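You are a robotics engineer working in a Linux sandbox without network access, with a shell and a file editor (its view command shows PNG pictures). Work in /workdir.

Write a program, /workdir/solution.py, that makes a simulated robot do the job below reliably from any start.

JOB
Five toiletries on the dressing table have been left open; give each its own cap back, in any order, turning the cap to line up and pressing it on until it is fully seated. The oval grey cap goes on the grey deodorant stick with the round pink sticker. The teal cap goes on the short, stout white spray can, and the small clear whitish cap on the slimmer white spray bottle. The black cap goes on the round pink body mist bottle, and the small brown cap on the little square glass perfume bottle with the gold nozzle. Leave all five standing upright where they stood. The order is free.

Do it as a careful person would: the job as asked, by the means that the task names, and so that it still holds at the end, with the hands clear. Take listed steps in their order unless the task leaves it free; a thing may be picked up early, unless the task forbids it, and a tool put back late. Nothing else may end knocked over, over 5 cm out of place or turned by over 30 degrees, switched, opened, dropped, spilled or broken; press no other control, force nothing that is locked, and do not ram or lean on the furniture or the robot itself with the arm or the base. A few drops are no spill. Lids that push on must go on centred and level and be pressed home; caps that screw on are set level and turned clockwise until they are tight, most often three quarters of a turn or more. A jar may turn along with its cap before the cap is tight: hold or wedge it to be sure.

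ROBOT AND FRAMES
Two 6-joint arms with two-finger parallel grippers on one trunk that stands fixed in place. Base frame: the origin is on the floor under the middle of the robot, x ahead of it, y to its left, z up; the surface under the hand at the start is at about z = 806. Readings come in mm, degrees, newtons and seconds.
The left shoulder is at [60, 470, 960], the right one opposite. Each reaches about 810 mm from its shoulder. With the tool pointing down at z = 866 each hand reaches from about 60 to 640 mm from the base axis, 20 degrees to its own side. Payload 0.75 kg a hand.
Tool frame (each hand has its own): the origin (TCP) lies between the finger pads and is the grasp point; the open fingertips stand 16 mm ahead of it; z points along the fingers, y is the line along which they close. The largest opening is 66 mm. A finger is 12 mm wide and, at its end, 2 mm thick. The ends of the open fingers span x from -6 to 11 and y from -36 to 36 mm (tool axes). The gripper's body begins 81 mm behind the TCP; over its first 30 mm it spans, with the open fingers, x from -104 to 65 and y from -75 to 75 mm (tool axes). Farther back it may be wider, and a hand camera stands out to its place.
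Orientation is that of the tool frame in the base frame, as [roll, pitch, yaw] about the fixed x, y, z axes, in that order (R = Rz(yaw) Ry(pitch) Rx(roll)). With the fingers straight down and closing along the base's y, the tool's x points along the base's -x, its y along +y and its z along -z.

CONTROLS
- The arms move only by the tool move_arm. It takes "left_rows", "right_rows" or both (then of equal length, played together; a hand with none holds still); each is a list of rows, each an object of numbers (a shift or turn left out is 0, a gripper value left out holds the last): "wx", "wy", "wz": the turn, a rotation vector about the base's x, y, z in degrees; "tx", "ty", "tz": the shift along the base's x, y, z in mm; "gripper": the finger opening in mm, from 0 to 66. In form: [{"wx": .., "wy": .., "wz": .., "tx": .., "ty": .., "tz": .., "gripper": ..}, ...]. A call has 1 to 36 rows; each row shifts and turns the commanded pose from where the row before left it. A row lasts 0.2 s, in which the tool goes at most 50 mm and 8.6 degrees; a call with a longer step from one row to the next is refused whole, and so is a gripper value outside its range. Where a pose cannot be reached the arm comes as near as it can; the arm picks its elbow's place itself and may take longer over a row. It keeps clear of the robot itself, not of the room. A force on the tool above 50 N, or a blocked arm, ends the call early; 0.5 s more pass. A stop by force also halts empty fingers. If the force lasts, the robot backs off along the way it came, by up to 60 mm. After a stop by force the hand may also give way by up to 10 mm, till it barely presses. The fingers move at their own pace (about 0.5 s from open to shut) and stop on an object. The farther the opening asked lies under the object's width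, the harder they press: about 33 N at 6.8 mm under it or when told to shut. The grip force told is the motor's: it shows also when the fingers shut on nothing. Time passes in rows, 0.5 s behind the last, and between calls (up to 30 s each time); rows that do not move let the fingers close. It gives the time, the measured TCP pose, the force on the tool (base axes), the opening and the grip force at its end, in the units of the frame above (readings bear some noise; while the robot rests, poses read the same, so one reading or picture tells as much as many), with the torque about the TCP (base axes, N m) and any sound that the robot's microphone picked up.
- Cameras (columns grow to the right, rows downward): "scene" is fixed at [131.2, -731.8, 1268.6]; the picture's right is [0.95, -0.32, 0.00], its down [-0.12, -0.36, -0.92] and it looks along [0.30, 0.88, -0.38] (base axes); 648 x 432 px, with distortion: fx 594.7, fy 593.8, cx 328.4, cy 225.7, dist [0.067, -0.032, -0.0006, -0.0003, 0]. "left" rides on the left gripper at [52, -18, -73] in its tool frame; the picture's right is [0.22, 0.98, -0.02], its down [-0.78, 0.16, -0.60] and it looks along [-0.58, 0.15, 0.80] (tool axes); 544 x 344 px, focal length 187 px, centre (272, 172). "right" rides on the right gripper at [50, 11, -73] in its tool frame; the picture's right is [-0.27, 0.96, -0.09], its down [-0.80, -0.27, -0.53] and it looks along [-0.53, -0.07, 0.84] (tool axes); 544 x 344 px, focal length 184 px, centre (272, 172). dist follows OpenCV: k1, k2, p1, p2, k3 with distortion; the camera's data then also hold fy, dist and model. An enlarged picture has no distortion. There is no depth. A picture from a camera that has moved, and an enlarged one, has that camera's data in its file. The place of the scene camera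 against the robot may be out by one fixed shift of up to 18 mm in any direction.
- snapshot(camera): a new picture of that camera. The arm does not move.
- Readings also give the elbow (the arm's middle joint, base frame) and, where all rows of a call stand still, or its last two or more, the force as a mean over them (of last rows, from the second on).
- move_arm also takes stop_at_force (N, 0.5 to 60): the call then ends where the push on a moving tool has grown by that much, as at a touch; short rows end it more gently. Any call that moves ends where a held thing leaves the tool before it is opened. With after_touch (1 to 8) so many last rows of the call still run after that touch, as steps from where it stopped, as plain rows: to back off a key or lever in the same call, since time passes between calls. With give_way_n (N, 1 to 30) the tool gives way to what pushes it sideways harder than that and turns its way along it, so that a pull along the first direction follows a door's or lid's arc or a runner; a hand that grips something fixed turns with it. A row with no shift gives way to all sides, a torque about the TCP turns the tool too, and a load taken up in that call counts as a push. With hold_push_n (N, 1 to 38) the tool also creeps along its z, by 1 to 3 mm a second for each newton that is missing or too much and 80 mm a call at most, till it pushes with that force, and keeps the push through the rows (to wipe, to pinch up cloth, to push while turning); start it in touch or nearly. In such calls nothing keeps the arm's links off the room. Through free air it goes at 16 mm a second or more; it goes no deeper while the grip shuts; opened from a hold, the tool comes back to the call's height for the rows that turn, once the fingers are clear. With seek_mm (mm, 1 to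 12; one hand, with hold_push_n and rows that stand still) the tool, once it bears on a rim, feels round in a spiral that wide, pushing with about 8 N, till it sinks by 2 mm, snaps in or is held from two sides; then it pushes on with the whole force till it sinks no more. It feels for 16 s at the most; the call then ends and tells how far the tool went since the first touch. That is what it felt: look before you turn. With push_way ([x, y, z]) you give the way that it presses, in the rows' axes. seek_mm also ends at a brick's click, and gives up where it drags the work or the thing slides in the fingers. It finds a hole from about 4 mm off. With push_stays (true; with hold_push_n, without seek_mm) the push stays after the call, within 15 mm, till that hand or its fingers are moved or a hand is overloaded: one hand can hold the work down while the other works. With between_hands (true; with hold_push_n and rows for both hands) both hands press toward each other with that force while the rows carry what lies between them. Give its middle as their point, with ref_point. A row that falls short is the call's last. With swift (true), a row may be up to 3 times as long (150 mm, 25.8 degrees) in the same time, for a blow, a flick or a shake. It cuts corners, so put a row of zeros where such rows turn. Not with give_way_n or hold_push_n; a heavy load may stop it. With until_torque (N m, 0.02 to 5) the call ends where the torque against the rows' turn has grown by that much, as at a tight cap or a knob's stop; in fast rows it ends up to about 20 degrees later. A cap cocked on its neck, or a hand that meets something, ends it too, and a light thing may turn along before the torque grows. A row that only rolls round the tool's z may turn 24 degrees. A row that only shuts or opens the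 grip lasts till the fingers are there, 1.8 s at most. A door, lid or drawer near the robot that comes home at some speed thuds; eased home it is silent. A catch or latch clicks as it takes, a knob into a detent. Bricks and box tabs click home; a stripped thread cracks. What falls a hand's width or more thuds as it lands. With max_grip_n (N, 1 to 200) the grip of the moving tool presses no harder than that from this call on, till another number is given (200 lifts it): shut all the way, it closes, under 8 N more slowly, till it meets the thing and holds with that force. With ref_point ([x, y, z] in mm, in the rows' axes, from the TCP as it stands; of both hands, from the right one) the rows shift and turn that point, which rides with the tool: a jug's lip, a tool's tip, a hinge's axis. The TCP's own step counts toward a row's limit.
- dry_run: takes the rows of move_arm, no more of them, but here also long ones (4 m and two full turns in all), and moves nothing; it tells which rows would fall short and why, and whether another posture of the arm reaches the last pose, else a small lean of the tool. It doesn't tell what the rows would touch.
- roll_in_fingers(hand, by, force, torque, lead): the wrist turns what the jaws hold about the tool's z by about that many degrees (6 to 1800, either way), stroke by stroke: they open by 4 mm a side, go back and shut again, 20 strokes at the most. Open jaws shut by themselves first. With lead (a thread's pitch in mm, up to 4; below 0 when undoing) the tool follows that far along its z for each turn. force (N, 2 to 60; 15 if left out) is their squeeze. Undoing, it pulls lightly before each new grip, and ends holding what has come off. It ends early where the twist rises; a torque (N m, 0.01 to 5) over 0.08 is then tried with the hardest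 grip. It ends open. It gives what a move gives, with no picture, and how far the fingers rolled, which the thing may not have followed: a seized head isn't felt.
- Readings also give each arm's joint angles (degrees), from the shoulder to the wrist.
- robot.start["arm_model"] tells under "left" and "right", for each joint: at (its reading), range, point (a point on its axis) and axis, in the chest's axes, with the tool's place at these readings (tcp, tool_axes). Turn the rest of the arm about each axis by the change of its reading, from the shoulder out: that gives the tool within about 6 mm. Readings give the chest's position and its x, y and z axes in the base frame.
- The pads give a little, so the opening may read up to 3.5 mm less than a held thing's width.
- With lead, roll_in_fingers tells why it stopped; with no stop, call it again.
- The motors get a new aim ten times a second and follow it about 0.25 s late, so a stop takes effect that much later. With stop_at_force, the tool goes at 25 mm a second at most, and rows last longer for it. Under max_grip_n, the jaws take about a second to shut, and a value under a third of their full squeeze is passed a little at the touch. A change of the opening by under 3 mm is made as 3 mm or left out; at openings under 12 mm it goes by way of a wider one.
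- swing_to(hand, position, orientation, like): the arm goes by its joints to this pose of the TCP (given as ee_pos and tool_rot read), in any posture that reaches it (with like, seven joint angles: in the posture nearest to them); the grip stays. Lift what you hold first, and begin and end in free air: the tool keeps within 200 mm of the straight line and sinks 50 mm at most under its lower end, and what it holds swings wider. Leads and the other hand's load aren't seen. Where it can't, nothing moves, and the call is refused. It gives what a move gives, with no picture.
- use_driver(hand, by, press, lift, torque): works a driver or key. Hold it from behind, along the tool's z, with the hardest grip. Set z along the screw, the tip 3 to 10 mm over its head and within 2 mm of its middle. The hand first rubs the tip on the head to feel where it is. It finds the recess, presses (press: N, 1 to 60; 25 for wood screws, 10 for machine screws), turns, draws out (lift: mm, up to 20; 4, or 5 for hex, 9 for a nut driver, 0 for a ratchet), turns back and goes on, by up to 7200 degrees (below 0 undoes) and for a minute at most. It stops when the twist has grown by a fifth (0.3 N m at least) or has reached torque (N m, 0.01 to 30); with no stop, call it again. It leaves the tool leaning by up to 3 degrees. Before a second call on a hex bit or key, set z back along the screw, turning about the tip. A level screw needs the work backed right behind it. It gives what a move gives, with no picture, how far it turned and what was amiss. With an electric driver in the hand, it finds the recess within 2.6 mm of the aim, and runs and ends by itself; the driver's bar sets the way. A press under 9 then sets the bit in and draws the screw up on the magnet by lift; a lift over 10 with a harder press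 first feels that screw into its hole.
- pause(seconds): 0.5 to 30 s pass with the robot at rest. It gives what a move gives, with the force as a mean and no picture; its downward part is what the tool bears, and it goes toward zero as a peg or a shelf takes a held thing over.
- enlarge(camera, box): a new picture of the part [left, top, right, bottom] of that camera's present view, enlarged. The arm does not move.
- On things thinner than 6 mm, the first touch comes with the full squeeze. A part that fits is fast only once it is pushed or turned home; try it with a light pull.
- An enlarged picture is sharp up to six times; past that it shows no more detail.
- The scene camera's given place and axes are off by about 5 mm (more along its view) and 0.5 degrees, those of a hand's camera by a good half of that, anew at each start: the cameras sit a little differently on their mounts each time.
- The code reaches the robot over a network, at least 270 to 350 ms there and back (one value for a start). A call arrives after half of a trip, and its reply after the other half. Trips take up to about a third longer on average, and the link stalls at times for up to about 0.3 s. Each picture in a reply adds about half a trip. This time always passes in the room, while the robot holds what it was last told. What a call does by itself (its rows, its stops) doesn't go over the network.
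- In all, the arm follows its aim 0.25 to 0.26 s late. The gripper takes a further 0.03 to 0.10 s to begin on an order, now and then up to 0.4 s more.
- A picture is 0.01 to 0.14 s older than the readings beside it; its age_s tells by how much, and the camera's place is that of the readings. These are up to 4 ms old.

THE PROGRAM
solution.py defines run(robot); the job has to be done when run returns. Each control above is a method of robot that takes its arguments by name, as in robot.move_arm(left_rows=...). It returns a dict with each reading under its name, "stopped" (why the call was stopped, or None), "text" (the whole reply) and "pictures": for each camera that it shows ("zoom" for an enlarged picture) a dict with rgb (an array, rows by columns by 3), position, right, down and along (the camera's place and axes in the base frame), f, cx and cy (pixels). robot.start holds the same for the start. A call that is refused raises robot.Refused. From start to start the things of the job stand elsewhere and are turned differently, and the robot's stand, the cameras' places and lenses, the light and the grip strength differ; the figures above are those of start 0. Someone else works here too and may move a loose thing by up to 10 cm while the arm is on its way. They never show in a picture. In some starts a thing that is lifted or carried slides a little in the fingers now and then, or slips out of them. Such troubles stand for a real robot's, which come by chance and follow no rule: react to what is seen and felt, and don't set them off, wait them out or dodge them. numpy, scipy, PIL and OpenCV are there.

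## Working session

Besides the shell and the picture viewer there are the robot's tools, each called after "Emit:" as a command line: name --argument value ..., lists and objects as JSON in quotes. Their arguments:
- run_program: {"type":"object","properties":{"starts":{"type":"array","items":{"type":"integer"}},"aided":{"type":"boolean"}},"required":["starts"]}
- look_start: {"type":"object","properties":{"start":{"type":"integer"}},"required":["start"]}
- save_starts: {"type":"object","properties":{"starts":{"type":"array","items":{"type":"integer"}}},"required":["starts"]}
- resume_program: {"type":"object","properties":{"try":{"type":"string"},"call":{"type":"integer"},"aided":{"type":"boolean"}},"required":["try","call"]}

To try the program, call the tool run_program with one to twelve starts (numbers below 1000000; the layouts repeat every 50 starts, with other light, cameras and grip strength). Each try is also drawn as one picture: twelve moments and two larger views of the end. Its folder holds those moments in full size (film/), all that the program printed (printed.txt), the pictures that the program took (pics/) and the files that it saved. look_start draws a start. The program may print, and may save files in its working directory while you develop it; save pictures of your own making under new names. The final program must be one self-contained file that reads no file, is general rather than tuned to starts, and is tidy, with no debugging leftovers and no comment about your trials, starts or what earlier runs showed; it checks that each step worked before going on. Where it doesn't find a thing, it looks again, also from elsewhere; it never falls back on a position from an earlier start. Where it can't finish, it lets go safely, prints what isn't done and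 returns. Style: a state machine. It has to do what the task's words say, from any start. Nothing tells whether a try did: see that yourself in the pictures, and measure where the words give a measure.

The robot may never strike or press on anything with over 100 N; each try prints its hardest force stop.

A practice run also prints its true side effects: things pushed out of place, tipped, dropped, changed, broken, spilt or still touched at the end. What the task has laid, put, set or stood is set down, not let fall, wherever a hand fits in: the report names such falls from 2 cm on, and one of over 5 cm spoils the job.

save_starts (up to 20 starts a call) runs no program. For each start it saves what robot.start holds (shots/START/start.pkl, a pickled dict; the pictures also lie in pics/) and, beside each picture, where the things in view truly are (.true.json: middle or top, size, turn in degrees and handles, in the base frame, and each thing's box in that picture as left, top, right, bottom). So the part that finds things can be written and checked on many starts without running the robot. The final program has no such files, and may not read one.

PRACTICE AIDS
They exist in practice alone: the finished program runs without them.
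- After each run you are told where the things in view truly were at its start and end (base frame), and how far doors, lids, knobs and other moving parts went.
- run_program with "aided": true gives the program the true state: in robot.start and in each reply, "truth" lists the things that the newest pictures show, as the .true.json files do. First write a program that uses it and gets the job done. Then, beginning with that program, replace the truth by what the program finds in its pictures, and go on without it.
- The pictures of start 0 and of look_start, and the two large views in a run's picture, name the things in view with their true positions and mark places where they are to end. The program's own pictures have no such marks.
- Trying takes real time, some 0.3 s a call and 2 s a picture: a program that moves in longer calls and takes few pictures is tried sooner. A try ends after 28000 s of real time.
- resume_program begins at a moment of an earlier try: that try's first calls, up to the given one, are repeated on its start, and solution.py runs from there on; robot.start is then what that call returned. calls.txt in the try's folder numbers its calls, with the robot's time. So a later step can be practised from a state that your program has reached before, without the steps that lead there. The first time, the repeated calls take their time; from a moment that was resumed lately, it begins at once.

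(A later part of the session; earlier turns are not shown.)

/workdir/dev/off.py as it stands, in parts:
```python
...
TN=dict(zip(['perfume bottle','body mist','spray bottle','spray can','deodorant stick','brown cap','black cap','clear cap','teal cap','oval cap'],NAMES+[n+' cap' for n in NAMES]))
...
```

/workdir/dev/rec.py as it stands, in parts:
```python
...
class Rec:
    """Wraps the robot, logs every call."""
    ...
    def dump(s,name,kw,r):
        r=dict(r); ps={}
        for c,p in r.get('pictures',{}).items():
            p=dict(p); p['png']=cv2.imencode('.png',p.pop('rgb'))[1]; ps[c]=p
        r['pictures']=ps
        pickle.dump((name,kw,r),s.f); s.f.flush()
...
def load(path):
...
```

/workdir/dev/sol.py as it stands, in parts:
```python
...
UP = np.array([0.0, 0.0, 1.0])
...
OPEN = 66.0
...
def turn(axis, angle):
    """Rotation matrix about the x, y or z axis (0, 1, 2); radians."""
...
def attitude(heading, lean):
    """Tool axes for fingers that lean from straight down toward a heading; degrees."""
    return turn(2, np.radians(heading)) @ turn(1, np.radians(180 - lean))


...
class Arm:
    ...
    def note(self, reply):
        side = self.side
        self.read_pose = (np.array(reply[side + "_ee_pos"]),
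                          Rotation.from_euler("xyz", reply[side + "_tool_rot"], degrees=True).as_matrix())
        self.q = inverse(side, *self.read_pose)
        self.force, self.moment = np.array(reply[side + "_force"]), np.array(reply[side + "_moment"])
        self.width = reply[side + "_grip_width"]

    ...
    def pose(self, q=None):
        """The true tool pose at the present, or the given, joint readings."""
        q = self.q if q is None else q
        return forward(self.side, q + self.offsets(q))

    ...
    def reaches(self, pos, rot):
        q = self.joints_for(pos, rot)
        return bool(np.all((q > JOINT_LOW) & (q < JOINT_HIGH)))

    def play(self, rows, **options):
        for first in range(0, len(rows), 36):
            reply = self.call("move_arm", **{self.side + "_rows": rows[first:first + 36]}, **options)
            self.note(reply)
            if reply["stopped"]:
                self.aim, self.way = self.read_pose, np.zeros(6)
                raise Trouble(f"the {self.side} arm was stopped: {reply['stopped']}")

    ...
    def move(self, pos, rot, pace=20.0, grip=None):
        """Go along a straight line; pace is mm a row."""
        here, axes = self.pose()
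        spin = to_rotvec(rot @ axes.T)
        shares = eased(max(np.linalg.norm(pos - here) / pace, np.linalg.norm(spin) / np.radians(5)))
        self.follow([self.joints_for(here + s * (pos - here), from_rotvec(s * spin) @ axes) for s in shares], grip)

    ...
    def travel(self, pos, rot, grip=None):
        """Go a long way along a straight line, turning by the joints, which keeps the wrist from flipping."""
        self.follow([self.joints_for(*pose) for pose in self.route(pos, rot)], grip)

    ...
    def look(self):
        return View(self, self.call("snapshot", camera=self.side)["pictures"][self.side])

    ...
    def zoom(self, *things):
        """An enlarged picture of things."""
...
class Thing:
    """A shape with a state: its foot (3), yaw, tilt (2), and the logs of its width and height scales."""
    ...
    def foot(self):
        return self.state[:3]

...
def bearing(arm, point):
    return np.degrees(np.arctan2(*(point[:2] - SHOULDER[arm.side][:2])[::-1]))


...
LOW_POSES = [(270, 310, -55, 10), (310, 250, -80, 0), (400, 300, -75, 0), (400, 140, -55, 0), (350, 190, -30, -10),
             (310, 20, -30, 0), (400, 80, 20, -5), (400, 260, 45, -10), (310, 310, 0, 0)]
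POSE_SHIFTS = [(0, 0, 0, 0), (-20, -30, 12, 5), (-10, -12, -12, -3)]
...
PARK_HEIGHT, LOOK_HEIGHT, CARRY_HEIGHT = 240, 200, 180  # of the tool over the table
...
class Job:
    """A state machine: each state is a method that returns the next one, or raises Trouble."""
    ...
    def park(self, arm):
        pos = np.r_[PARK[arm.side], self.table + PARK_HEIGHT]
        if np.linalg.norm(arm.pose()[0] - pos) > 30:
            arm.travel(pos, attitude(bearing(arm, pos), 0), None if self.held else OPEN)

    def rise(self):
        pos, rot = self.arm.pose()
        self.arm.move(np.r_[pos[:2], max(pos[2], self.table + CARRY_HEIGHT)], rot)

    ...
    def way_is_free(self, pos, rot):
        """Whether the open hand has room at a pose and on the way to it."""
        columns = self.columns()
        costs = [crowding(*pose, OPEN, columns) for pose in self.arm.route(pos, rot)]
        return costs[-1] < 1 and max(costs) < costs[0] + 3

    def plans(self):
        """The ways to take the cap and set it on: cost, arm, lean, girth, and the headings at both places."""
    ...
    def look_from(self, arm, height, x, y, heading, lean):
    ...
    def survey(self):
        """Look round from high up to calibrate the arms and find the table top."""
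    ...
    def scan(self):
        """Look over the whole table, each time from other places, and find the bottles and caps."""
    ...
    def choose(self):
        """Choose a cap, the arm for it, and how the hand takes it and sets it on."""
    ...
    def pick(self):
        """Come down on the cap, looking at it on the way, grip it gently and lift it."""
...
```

```bash
cd /workdir/dev && grep -n -A4 "left the tool" ../runs/033_start6/out.txt | cut -c1-220; cat solution_emul.py; cat solution_wrap.py; cat wrap.py; cat tru.py; wc -l sol.py
```

```text
235:Trouble: the left arm was stopped: stopped in row 6 (left hand): the held thing left the tool; the commanded pose is now the measured one.
236-#236 RECOVER cpu70 clear cap left 15 [ 36.25 -34.4 ] [-60.33  38.26  64.85  18.04  77.59 -95.2 ] [ 6.71  0.27 23.64] 0.0
237-   #238 release moved [0.2 0.1 0.1]
238- RESTED clear cap 24.6 off [-135.09 -119.76]  width 40.0
239-#240 SCAN cpu70 clear cap left 15 [ 36.25 -34.4 ] [-11.99 -24.23 120.57   1.07  83.16   4.68]  65.9
import sys,os; sys.path.insert(0,'/workdir/dev')
import wrap,sol,numpy as np
from sol import *
def run(robot):
    mode=int(abs(robot.start['left_ee_pos'][0])*10)%4
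    seen=set();print('mode',mode)
    def first(k):
        if k in seen: return False
        seen.add(k);return True
    press,inspect,pick,carry,rise=Job.press,Job.inspect,Job.pick,Job.carry,Job.rise
    if mode in(0,1):
        def p(s): return s.confirm if first(('p',s.cap.name)) else press(s)
        Job.press=p
    if mode==1:
        def i(s):
            r=inspect(s);return s.pick if first(('i',s.cap.name)) else r
        Job.inspect=i
    if mode==2:
        def pk(s):
            if len(s.done) in(0,2) and first(('k',s.cap.name)): s.cap.state[:2]+=[8,5] if s.done else [-20,25]
            return pick(s)
        def c(s):
            if len(s.done) in(1,3,4) and first(('c',s.cap.name)): s.bottle.state[:2]+={1:[-30,-20],3:[-6,5],4:[3,-2]}[len(s.done)]
            return carry(s)
        Job.pick,Job.carry=pk,c
    if mode==3:
        def r(s):
            if s.held and len(s.done) in(1,3,4) and first(('d',len(s.done))):
                pos,rot=s.arm.pose();s.arm.move(pos+{1:15,3:40,4:90}[len(s.done)]*UP,rot);s.arm.release(s.gape);s.arm.grip()
            rise(s)
        Job.rise=r
    wrap.run(robot)
import sys; sys.path.insert(0,'/workdir/dev')
import wrap
def run(robot): wrap.run(robot,cheat=False)
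"""dev wrapper: logs, traces; optional truth instead of search"""
import sys,time,traceback; sys.path.insert(0,'/workdir/dev')
import numpy as np, sol
from rec import Rec
from sol import *
from off import TN,true_thing
np.set_printoptions(precision=2,suppress=True,linewidth=200)
def run(robot,cheat=False,stop=None):
    r=Rec(robot);real=sys.stdout;sys.stdout=open('out.txt','w',1);T={};J=[]
    dump=r.dump
    def dump2(name,kw,rep):
        dump(name,kw,rep)
        for t in rep.get('truth',[]):
            o=T.get(t['name']);T[t['name']]=t
            if o and 'tilt' in t and 'tilt' in o and 'button' not in t['name'] and 'plug' not in t['name'] and not(J and J[0].held and TN[J[0].cap.name]==t['name']) and (np.abs(np.subtract(o['centre'],t['centre'])).max()>2 or abs(o['tilt']-t['tilt'])>3): print(f'   #{r.n} TRUTH {t["name"]} {o["centre"]}->{t["centre"]} tilt {t["tilt"]}')
        if rep.get('heard'): print(f'   #{r.n} HEARD',rep['heard'])
    r.dump=dump2
    for t in robot.start.get('truth',[]): T[t['name']]=t
    fit=Thing.fit
    def fit2(self,views,*a,**k):
        b=self.state.copy();sh=fit(self,views,*a,**k);who=sys._getframe(1).f_code.co_name.replace('shows','spot')
        if views and views[-1].focal>230 and who not in('catch','<listcomp>'):
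            print(f'   #{r.n} {who} {self.name} n{len(views)} {sh:.2f} d{(self.state-b)[:3]} ang{np.degrees(self.state[3:6])} sc{self.state[6:]*100}')
            r.note(fit=who,name=self.name,state=self.state.copy(),share=sh,n=len(views))
        return sh
    Thing.fit=fit2
    catch=Thing.catch
    def catch2(self,*a):
        b=self.state.copy();sh=catch(self,*a);who=sys._getframe(1).f_code.co_name.replace('shows','spot');print(f'   #{r.n} catch {who} {self.name} {sh:.2f} d{(self.state-b)[:3]} {np.degrees(self.state[4:6]).round()}');who=='spot' or r.note(fit=who,name=self.name,state=self.state.copy(),share=sh,n=1);return sh
    Thing.catch=catch2
    edge,nudge=Arm.bear_down,Arm.nudge
    def edge2(self,pos,rot,push):
        edge(self,pos,rot,push);print(f'   #{r.n} bear {push} e{self.pose()[0]-pos} F{self.force}')
    def nudge2(self,sh):
        nudge(self,sh);l=sys._getframe(1).f_locals
        if 'place' in l: print(f'   #{r.n} nudge e{self.where(l["point"])-l["place"]} L{self.load:.1f}')
    Arm.bear_down,Arm.nudge=edge2,nudge2
    def traced(n):
        f=getattr(Job,n)
        def g(self):
            J[:]=[self]
            print(f'#{r.n} {n.upper()} cpu{time.process_time():.0f}',*([self.cap.name,self.arm.side,self.lean,np.array(self.headings),np.degrees(self.arm.q),self.held[0] if self.held else '',self.arm.width] if self.lean else []))
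            r.note(state=n,errors=[a.errors for a in self.arms],table=self.table,things={k:t.state.copy() for k,t in self.things.items()},held=self.held,cap=self.cap and self.cap.name,room=self.room)
            if n==stop: return None
            return f(self)
        g.__name__=n;setattr(Job,n,g)
    names=list(vars(Job));[traced(n) for n in names[names.index('survey'):names.index('finish')+1]]
    let=Job.let_go
    def let2(self):
        p=self.carried().foot.copy();r.note(rest=1,cap=self.cap.state.copy());let(self)
        print(' RESTED',self.cap.name,round(p[2]-self.seat[2],1),'off',(p-self.seat)[:2],self.arm.sounds,'width',self.arm.width)
    Job.let_go=let2
    rel=Arm.release
    def rel2(self,w):
        p=self.pose()[0];rel(self,w);print(f'   #{r.n} release moved',self.pose()[0]-p)
    Arm.release=rel2
    try: sol.run(r)
    except Exception: print(traceback.format_exc());print('CRASH',file=real)
    print('done',len(J[0].done),dict(J[0].tries) if sum(J[0].tries.values())>5 else '',file=real)
"""tru.py run from to name.. : truth along the calls"""
from off import *
L=load('/workdir/runs/'+sys.argv[1]);n=-1;last={}
for name,kw,r in L:
    if name=='note': continue
    n+=1
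    if int(sys.argv[2])<=n<=int(sys.argv[3]):
        for t in r.get('truth',[]):
            if any(t['name']==TN[[k for k in TN if k.replace(' ','_').startswith(a)][0]] for a in sys.argv[4:]):
                s=(t['centre'],t['tilt'],t['foot_top_z'])
                if last.get(t['name'])!=s: print(n,t['name'],*s,t['size'])
                last[t['name']]=s
1346 sol.py
```

View /workdir/runs/040_start1035/film.png

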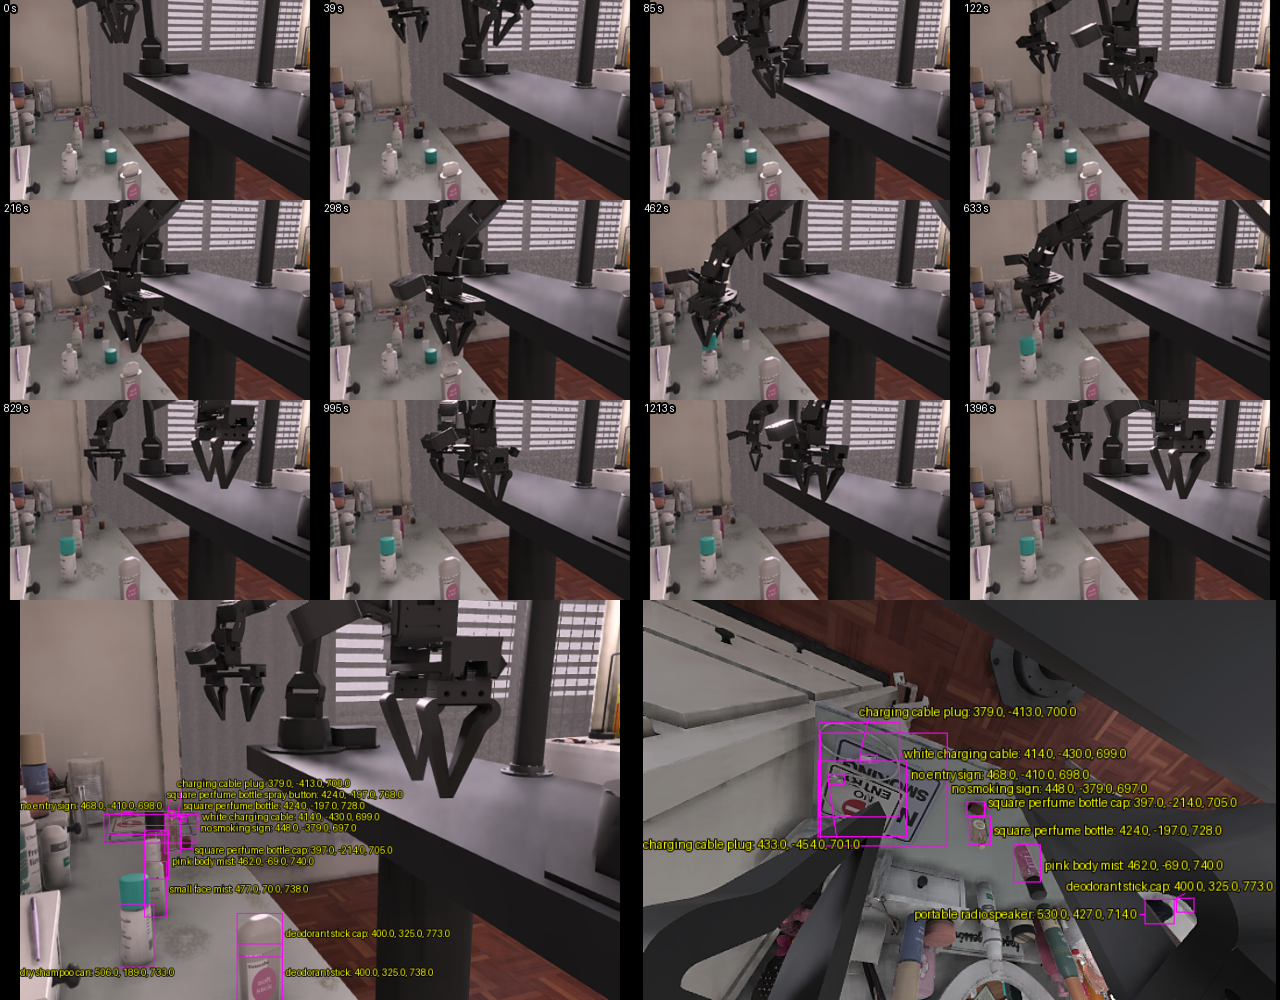

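```bash
cd /workdir/dev && cat off.py rec.py; python3 - <<'E'
from off import *
L=load('/workdir/runs/040_start1035');n=-1
for name,kw,r in L:
    if name=='note': continue
    n+=1
    if n in(488,530):
        for t in r.get('truth',[]):
            if 'cap' in t['name']: print(n,t)
E
```

```text
import sys,time,pickle,os; sys.path.insert(0,'/workdir/dev')
from rec import load
from sol import *
np.set_printoptions(precision=2,suppress=True,linewidth=200)
class Fake:
    def __init__(s,start): s.start=start
def replay(path):
    L=load(path);rb=Fake(L[0][2]);arms={s:Arm(rb,s) for s in ('left','right')};V=[];T={}
    for i,(n,kw,r) in enumerate(L):
        for t in r.get('truth',[]): T.setdefault(t['name'],t)
        if 'left_ee_pos' in r:
            for a in arms.values(): a.note(r)
        if n in('snapshot','enlarge') and kw['camera']!='scene':
            V.append(View(arms[kw['camera']],list(r['pictures'].values())[0]));V[-1].i=i;V[-1].kind=n
    return list(arms.values()),V,T,L
def grid(ims,cols,out='/workdir/dev/m.png',scale=1):
    ims=list(ims)
    while len(ims)%cols: ims.append(ims[0]*0)
    M=np.vstack([np.hstack(ims[i:i+cols]) for i in range(0,len(ims),cols)])
    if scale!=1: M=cv2.resize(M,None,fx=scale,fy=scale,interpolation=cv2.INTER_AREA)
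    cv2.imwrite(out,M[...,::-1] if M.ndim==3 else M)
def survey(s,run='009'):
    arms,V,T,L=replay(f'/workdir/runs/{run}_start{s}')
    E,P=pickle.load(open(f'/workdir/runs/009_start{s}/cal.pkl','rb'))
    for a,e in zip(arms,E): a.errors=e
    for v in V: v.place()
    return arms,V,T,P
NAMES=['square perfume bottle','pink body mist','small face mist','dry shampoo can','deodorant stick']
TN=dict(zip(['perfume bottle','body mist','spray bottle','spray can','deodorant stick','brown cap','black cap','clear cap','teal cap','oval cap'],NAMES+[n+' cap' for n in NAMES]))
def true_thing(T,name):
    t=T[TN[name]];th=Thing(name,[*t['centre'][:2],t['foot_top_z'][0],np.radians(t['yaw']),0,0,0,0])
    h=th.parts[1][:,2].max() if name in list(TN)[:4] else th.size[2]
    th.state[6:]=np.log([t['size'][0]/th.size[0],t['size'][2]/h]);return th
def draw(v,th,im=None,col=(255,255,0),sp=1.5):
    im=v.rgb.copy() if im is None else im
    p,n=th.outline(v,sp);w=th.world(p)
    for u,s in zip(v.project(w),v.sees(w)):
        if 0<=u[0]<im.shape[1]-1 and 0<=u[1]<im.shape[0]-1: im[int(round(u[1])),int(round(u[0]))]=col if s else (255,0,0)
    return im
def crop(v,th,S=300,sp=1.5):
    px=v.project(th.world(np.vstack(th.parts)));c=(px.min(0)+px.max(0))/2;k=S/(np.ptp(px,axis=0).max()*1.2);o=c-S/2/k
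    im=cv2.warpAffine(v.rgb,np.array([[k,0,-k*o[0]],[0,k,-k*o[1]]]),(S,S),flags=cv2.INTER_CUBIC)
    p,n=th.outline(v,sp);w=th.world(p)
    for u,s in zip((v.project(w)-o)*k,v.sees(w)): cv2.circle(im,tuple(int(t*16) for t in u),12,(255,255,0) if s else (255,0,0),-1,cv2.LINE_AA,4)
    return im
import glob
def rerun(path):
    """views (placed with the run's final calibration), each with .state (job state note), .fits (notes after it), .T truth"""
    L=load(path if '/' in path else '/workdir/runs/'+path);rb=Fake(L[0][2]);arms={s:Arm(rb,s) for s in ('left','right')};V=[];T={};n=-1;st=None
    for name,kw,r in L:
        if name=='note':
            if 'errors' in kw: st=kw
            elif V: V[-1].fits.append(kw)
            continue
        n+=1
        for t in r.get('truth',[]): T[t['name']]=t
        if 'left_ee_pos' in r:
            for a in arms.values(): a.note(r)
        if name in('snapshot','enlarge') and kw['camera']!='scene':
            v=View(arms[kw['camera']],list(r['pictures'].values())[0]);v.i,v.kind,v.st,v.fits,v.T=n,name,st,[],dict(T);V.append(v)
    for a,e in zip(arms.values(),st['errors']): a.errors=e
    for v in V: v.place()
    return V
def lastfit(v,name,who=None):
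    f=[k for k in v.fits if k.get('name')==name and who in (None,k['fit'])]
    return Thing(name,f[0 if who=='check_hold' else -1]['state']) if f else None
def plot(x,y,c,xl,yl,S=(330,300)):
    im=np.full((S[1],S[0],3),255,np.uint8);f=lambda a,b:(int((a-xl[0])/(xl[1]-xl[0])*S[0]),int((yl[1]-b)/(yl[1]-yl[0])*S[1]))
    for b in range(int(yl[0]),int(yl[1])+1): cv2.line(im,f(xl[0],b),f(xl[1],b),(220,)*3 if b else (0,)*3);cv2.putText(im,str(b),f(xl[0],b),0,.35,(0,0,0))
    for a,b,k in zip(x,y,c): cv2.circle(im,f(a,b),2,[(0,0,255),(255,0,0),(0,160,0)][k],-1)
    im[:,-1]=0;im[-1]=0;return im
import pickle, numpy as np, cv2, os
class Rec:
    """Wraps the robot, logs every call."""
    def __init__(s,robot):
        s.r=robot; s.start=robot.start; s.Refused=robot.Refused
        s.f=open('log.pkl','wb'); s.n=0
        s.dump('start',{},robot.start); s.truth=robot.start.get('truth')
    def dump(s,name,kw,r):
        r=dict(r); ps={}
        for c,p in r.get('pictures',{}).items():
            p=dict(p); p['png']=cv2.imencode('.png',p.pop('rgb'))[1]; ps[c]=p
        r['pictures']=ps
        pickle.dump((name,kw,r),s.f); s.f.flush()
    def note(s,**kw):
        pickle.dump(('note',kw,{}),s.f); s.f.flush()
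    def __getattr__(s,name):
        fn=getattr(s.r,name)
        def call(**kw):
            r=fn(**kw); s.n+=1; s.dump(name,kw,r)
            if 'truth' in r: s.truth=r['truth']
            return r
        return call
def load(path):
    out=[]
    with open(os.path.join(path,'log.pkl'),'rb') as f:
        while True:
            try: e=pickle.load(f)
            except EOFError: break
            for p in e[2].get('pictures',{}).values():
                p['rgb']=cv2.imdecode(p.pop('png'),1)
            out.append(e)
    return out
488 {'name': 'square perfume bottle cap', 'centre': [376.0, -139.0, 709.0], 'size': [19.0, 19.0, 26.0], 'yaw': -109.0, 'tilt': 0, 'foot_top_z': [696.0, 722.0]}
488 {'name': 'pink body mist cap', 'centre': [462.0, -69.0, 792.0], 'size': [30.0, 30.0, 31.0], 'yaw': -97.0, 'tilt': 0, 'foot_top_z': [777.0, 807.0]}
488 {'name': 'deodorant stick cap', 'centre': [400.0, 325.0, 773.0], 'size': [45.0, 26.0, 29.0], 'yaw': -163.0, 'tilt': 0, 'foot_top_z': [759.0, 788.0]}
488 {'name': 'small face mist cap', 'centre': [477.0, 70.0, 786.0], 'size': [20.0, 20.0, 28.0], 'yaw': -104.0, 'tilt': 0, 'foot_top_z': [772.0, 800.0]}
488 {'name': 'roll-on cap', 'centre': [608.0, -86.0, 773.0], 'size': [35.0, 35.0, 37.0], 'yaw': -105.0, 'tilt': 0, 'foot_top_z': [755.0, 792.0]}
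530 {'name': 'pink body mist cap', 'centre': [462.0, -69.0, 792.0], 'size': [30.0, 30.0, 31.0], 'yaw': -97.0, 'tilt': 0, 'foot_top_z': [777.0, 807.0]}
530 {'name': 'deodorant stick cap', 'centre': [400.0, 325.0, 773.0], 'size': [45.0, 26.0, 29.0], 'yaw': -163.0, 'tilt': 0, 'foot_top_z': [759.0, 788.0]}
530 {'name': 'small face mist cap', 'centre': [477.0, 70.0, 786.0], 'size': [20.0, 20.0, 28.0], 'yaw': -104.0, 'tilt': 0, 'foot_top_z': [772.0, 800.0]}
530 {'name': 'square perfume bottle cap', 'centre': [397.0, -214.0, 705.0], 'size': [19.0, 19.0, 26.0], 'yaw': 175.0, 'tilt': 88, 'foot_top_z': [692.0, 718.0]}
530 {'name': 'dry shampoo can cap', 'centre': [506.0, 189.0, 779.0], 'size': [32.0, 32.0, 31.0], 'yaw': -16.0, 'tilt': 0, 'foot_top_z': [764.0, 795.0]}
530 {'name': 'roll-on cap', 'centre': [608.0, -86.0, 773.0], 'size': [35.0, 35.0, 37.0], 'yaw': -105.0, 'tilt': 0, 'foot_top_z': [755.0, 792.0]}
```

```bash
cd /workdir/dev && cat > xtop.py <<'E'
"""experiment: let caps slip during the lift, see how they land, and take pictures of them"""
import sys,traceback; sys.path.insert(0,'/workdir/dev')
import numpy as np
from rec import Rec
from sol import *
from off import TN
def run(robot):
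    r=Rec(robot);T={};dump=r.dump
    def d2(n,k,rep):
        dump(n,k,rep)
        for t in rep.get('truth',[]): T[t['name']]=t
    r.dump=d2
    rng=np.random.default_rng(int(abs(robot.start['left_ee_pos'][0])*10))
    j=Job(r);j.survey();j.scan();rise=j.rise;res={}
    def drop():
        pos,rot=j.arm.pose();h=res['h']=rng.uniform(30,110)
        j.arm.move(pos+h*UP,rot);j.arm.play([{'gripper':66.0}]*2,max_grip_n=30);j.held=None;rise()
    for _ in range(5):
        try:
            j.choose();name=j.cap.name;j.tries[name]=9;out=[]
            for k in range(3):
                j.scales=j.cap.state[6:].copy();j.rise=drop;j.pick();j.rise=rise
                T.pop(TN[name],None);j.arm.look();t=T.get(TN[name])
                if t is None:
                    for p in LOW_POSES[::2]:
                        j.look_from(j.arm,j.table+200,*p)
                    t=T.get(TN[name])
                if t is None: out.append((int(res['h']),'gone'));break
                out.append((int(res['h']),t['tilt'],int(np.linalg.norm(t['centre'][:2]-j.cap.foot[:2]))))
                if t['tilt']>5: break
                j.cap.state[:6]=*t['centre'][:2],j.table,np.radians(t['yaw']),0,0;j.cap.views,j.cap.shares=[],[]
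                c,kk,j.lean,j.girth,j.headings=min(j.plans())
                if j.arms[kk] is not j.arm or c>8: break
            print(name,out)
            j.things.pop(name,None)
            if t and t['tilt']>5:
                th=Thing('teal cap',np.r_[t['centre'][:2],j.table,0,0,0,.3,0])
                for sway,far in ((-40,1),(0,1.7),(40,1),(90,1.7),(-90,1.7),(0,-.7)):
                    heading=bearing(j.arm,th.foot)/2+sway
                    pos=np.r_[th.foot[:2],j.table+CARRY_HEIGHT]-65*far*turn(2,np.radians(heading))[:,0]
                    pos,rot=np.maximum(pos,[260,-330,0]),attitude(heading,10*far)
                    if j.arm.reaches(pos,rot) and j.way_is_free(pos,rot):
                        j.arm.travel(pos,rot,OPEN);j.arm.zoom(th);r.note(top=name)
        except Exception as e:
            print(repr(e)[:80]);j.rise=rise;j.held=None;j.arm.play([{'gripper':66.0}]*2);rise()
    j.park(j.arm)
    for arm in j.arms:
        for p in np.add(LOW_POSES,POSE_SHIFTS[1]): j.look_from(arm,j.table+LOOK_HEIGHT,*p)
    r.note(state='end',errors=[a.errors for a in j.arms],table=j.table,taken={k:t.state for k,t in j.taken.items()},things={k:t.state.copy() for k,t in j.things.items()},room=j.room)
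E
cat > ../solution.py <<'E'
import sys; sys.path.insert(0,'/workdir/dev')
import xtop
def run(robot): xtop.run(robot)
E
```

```text
(no output)
```

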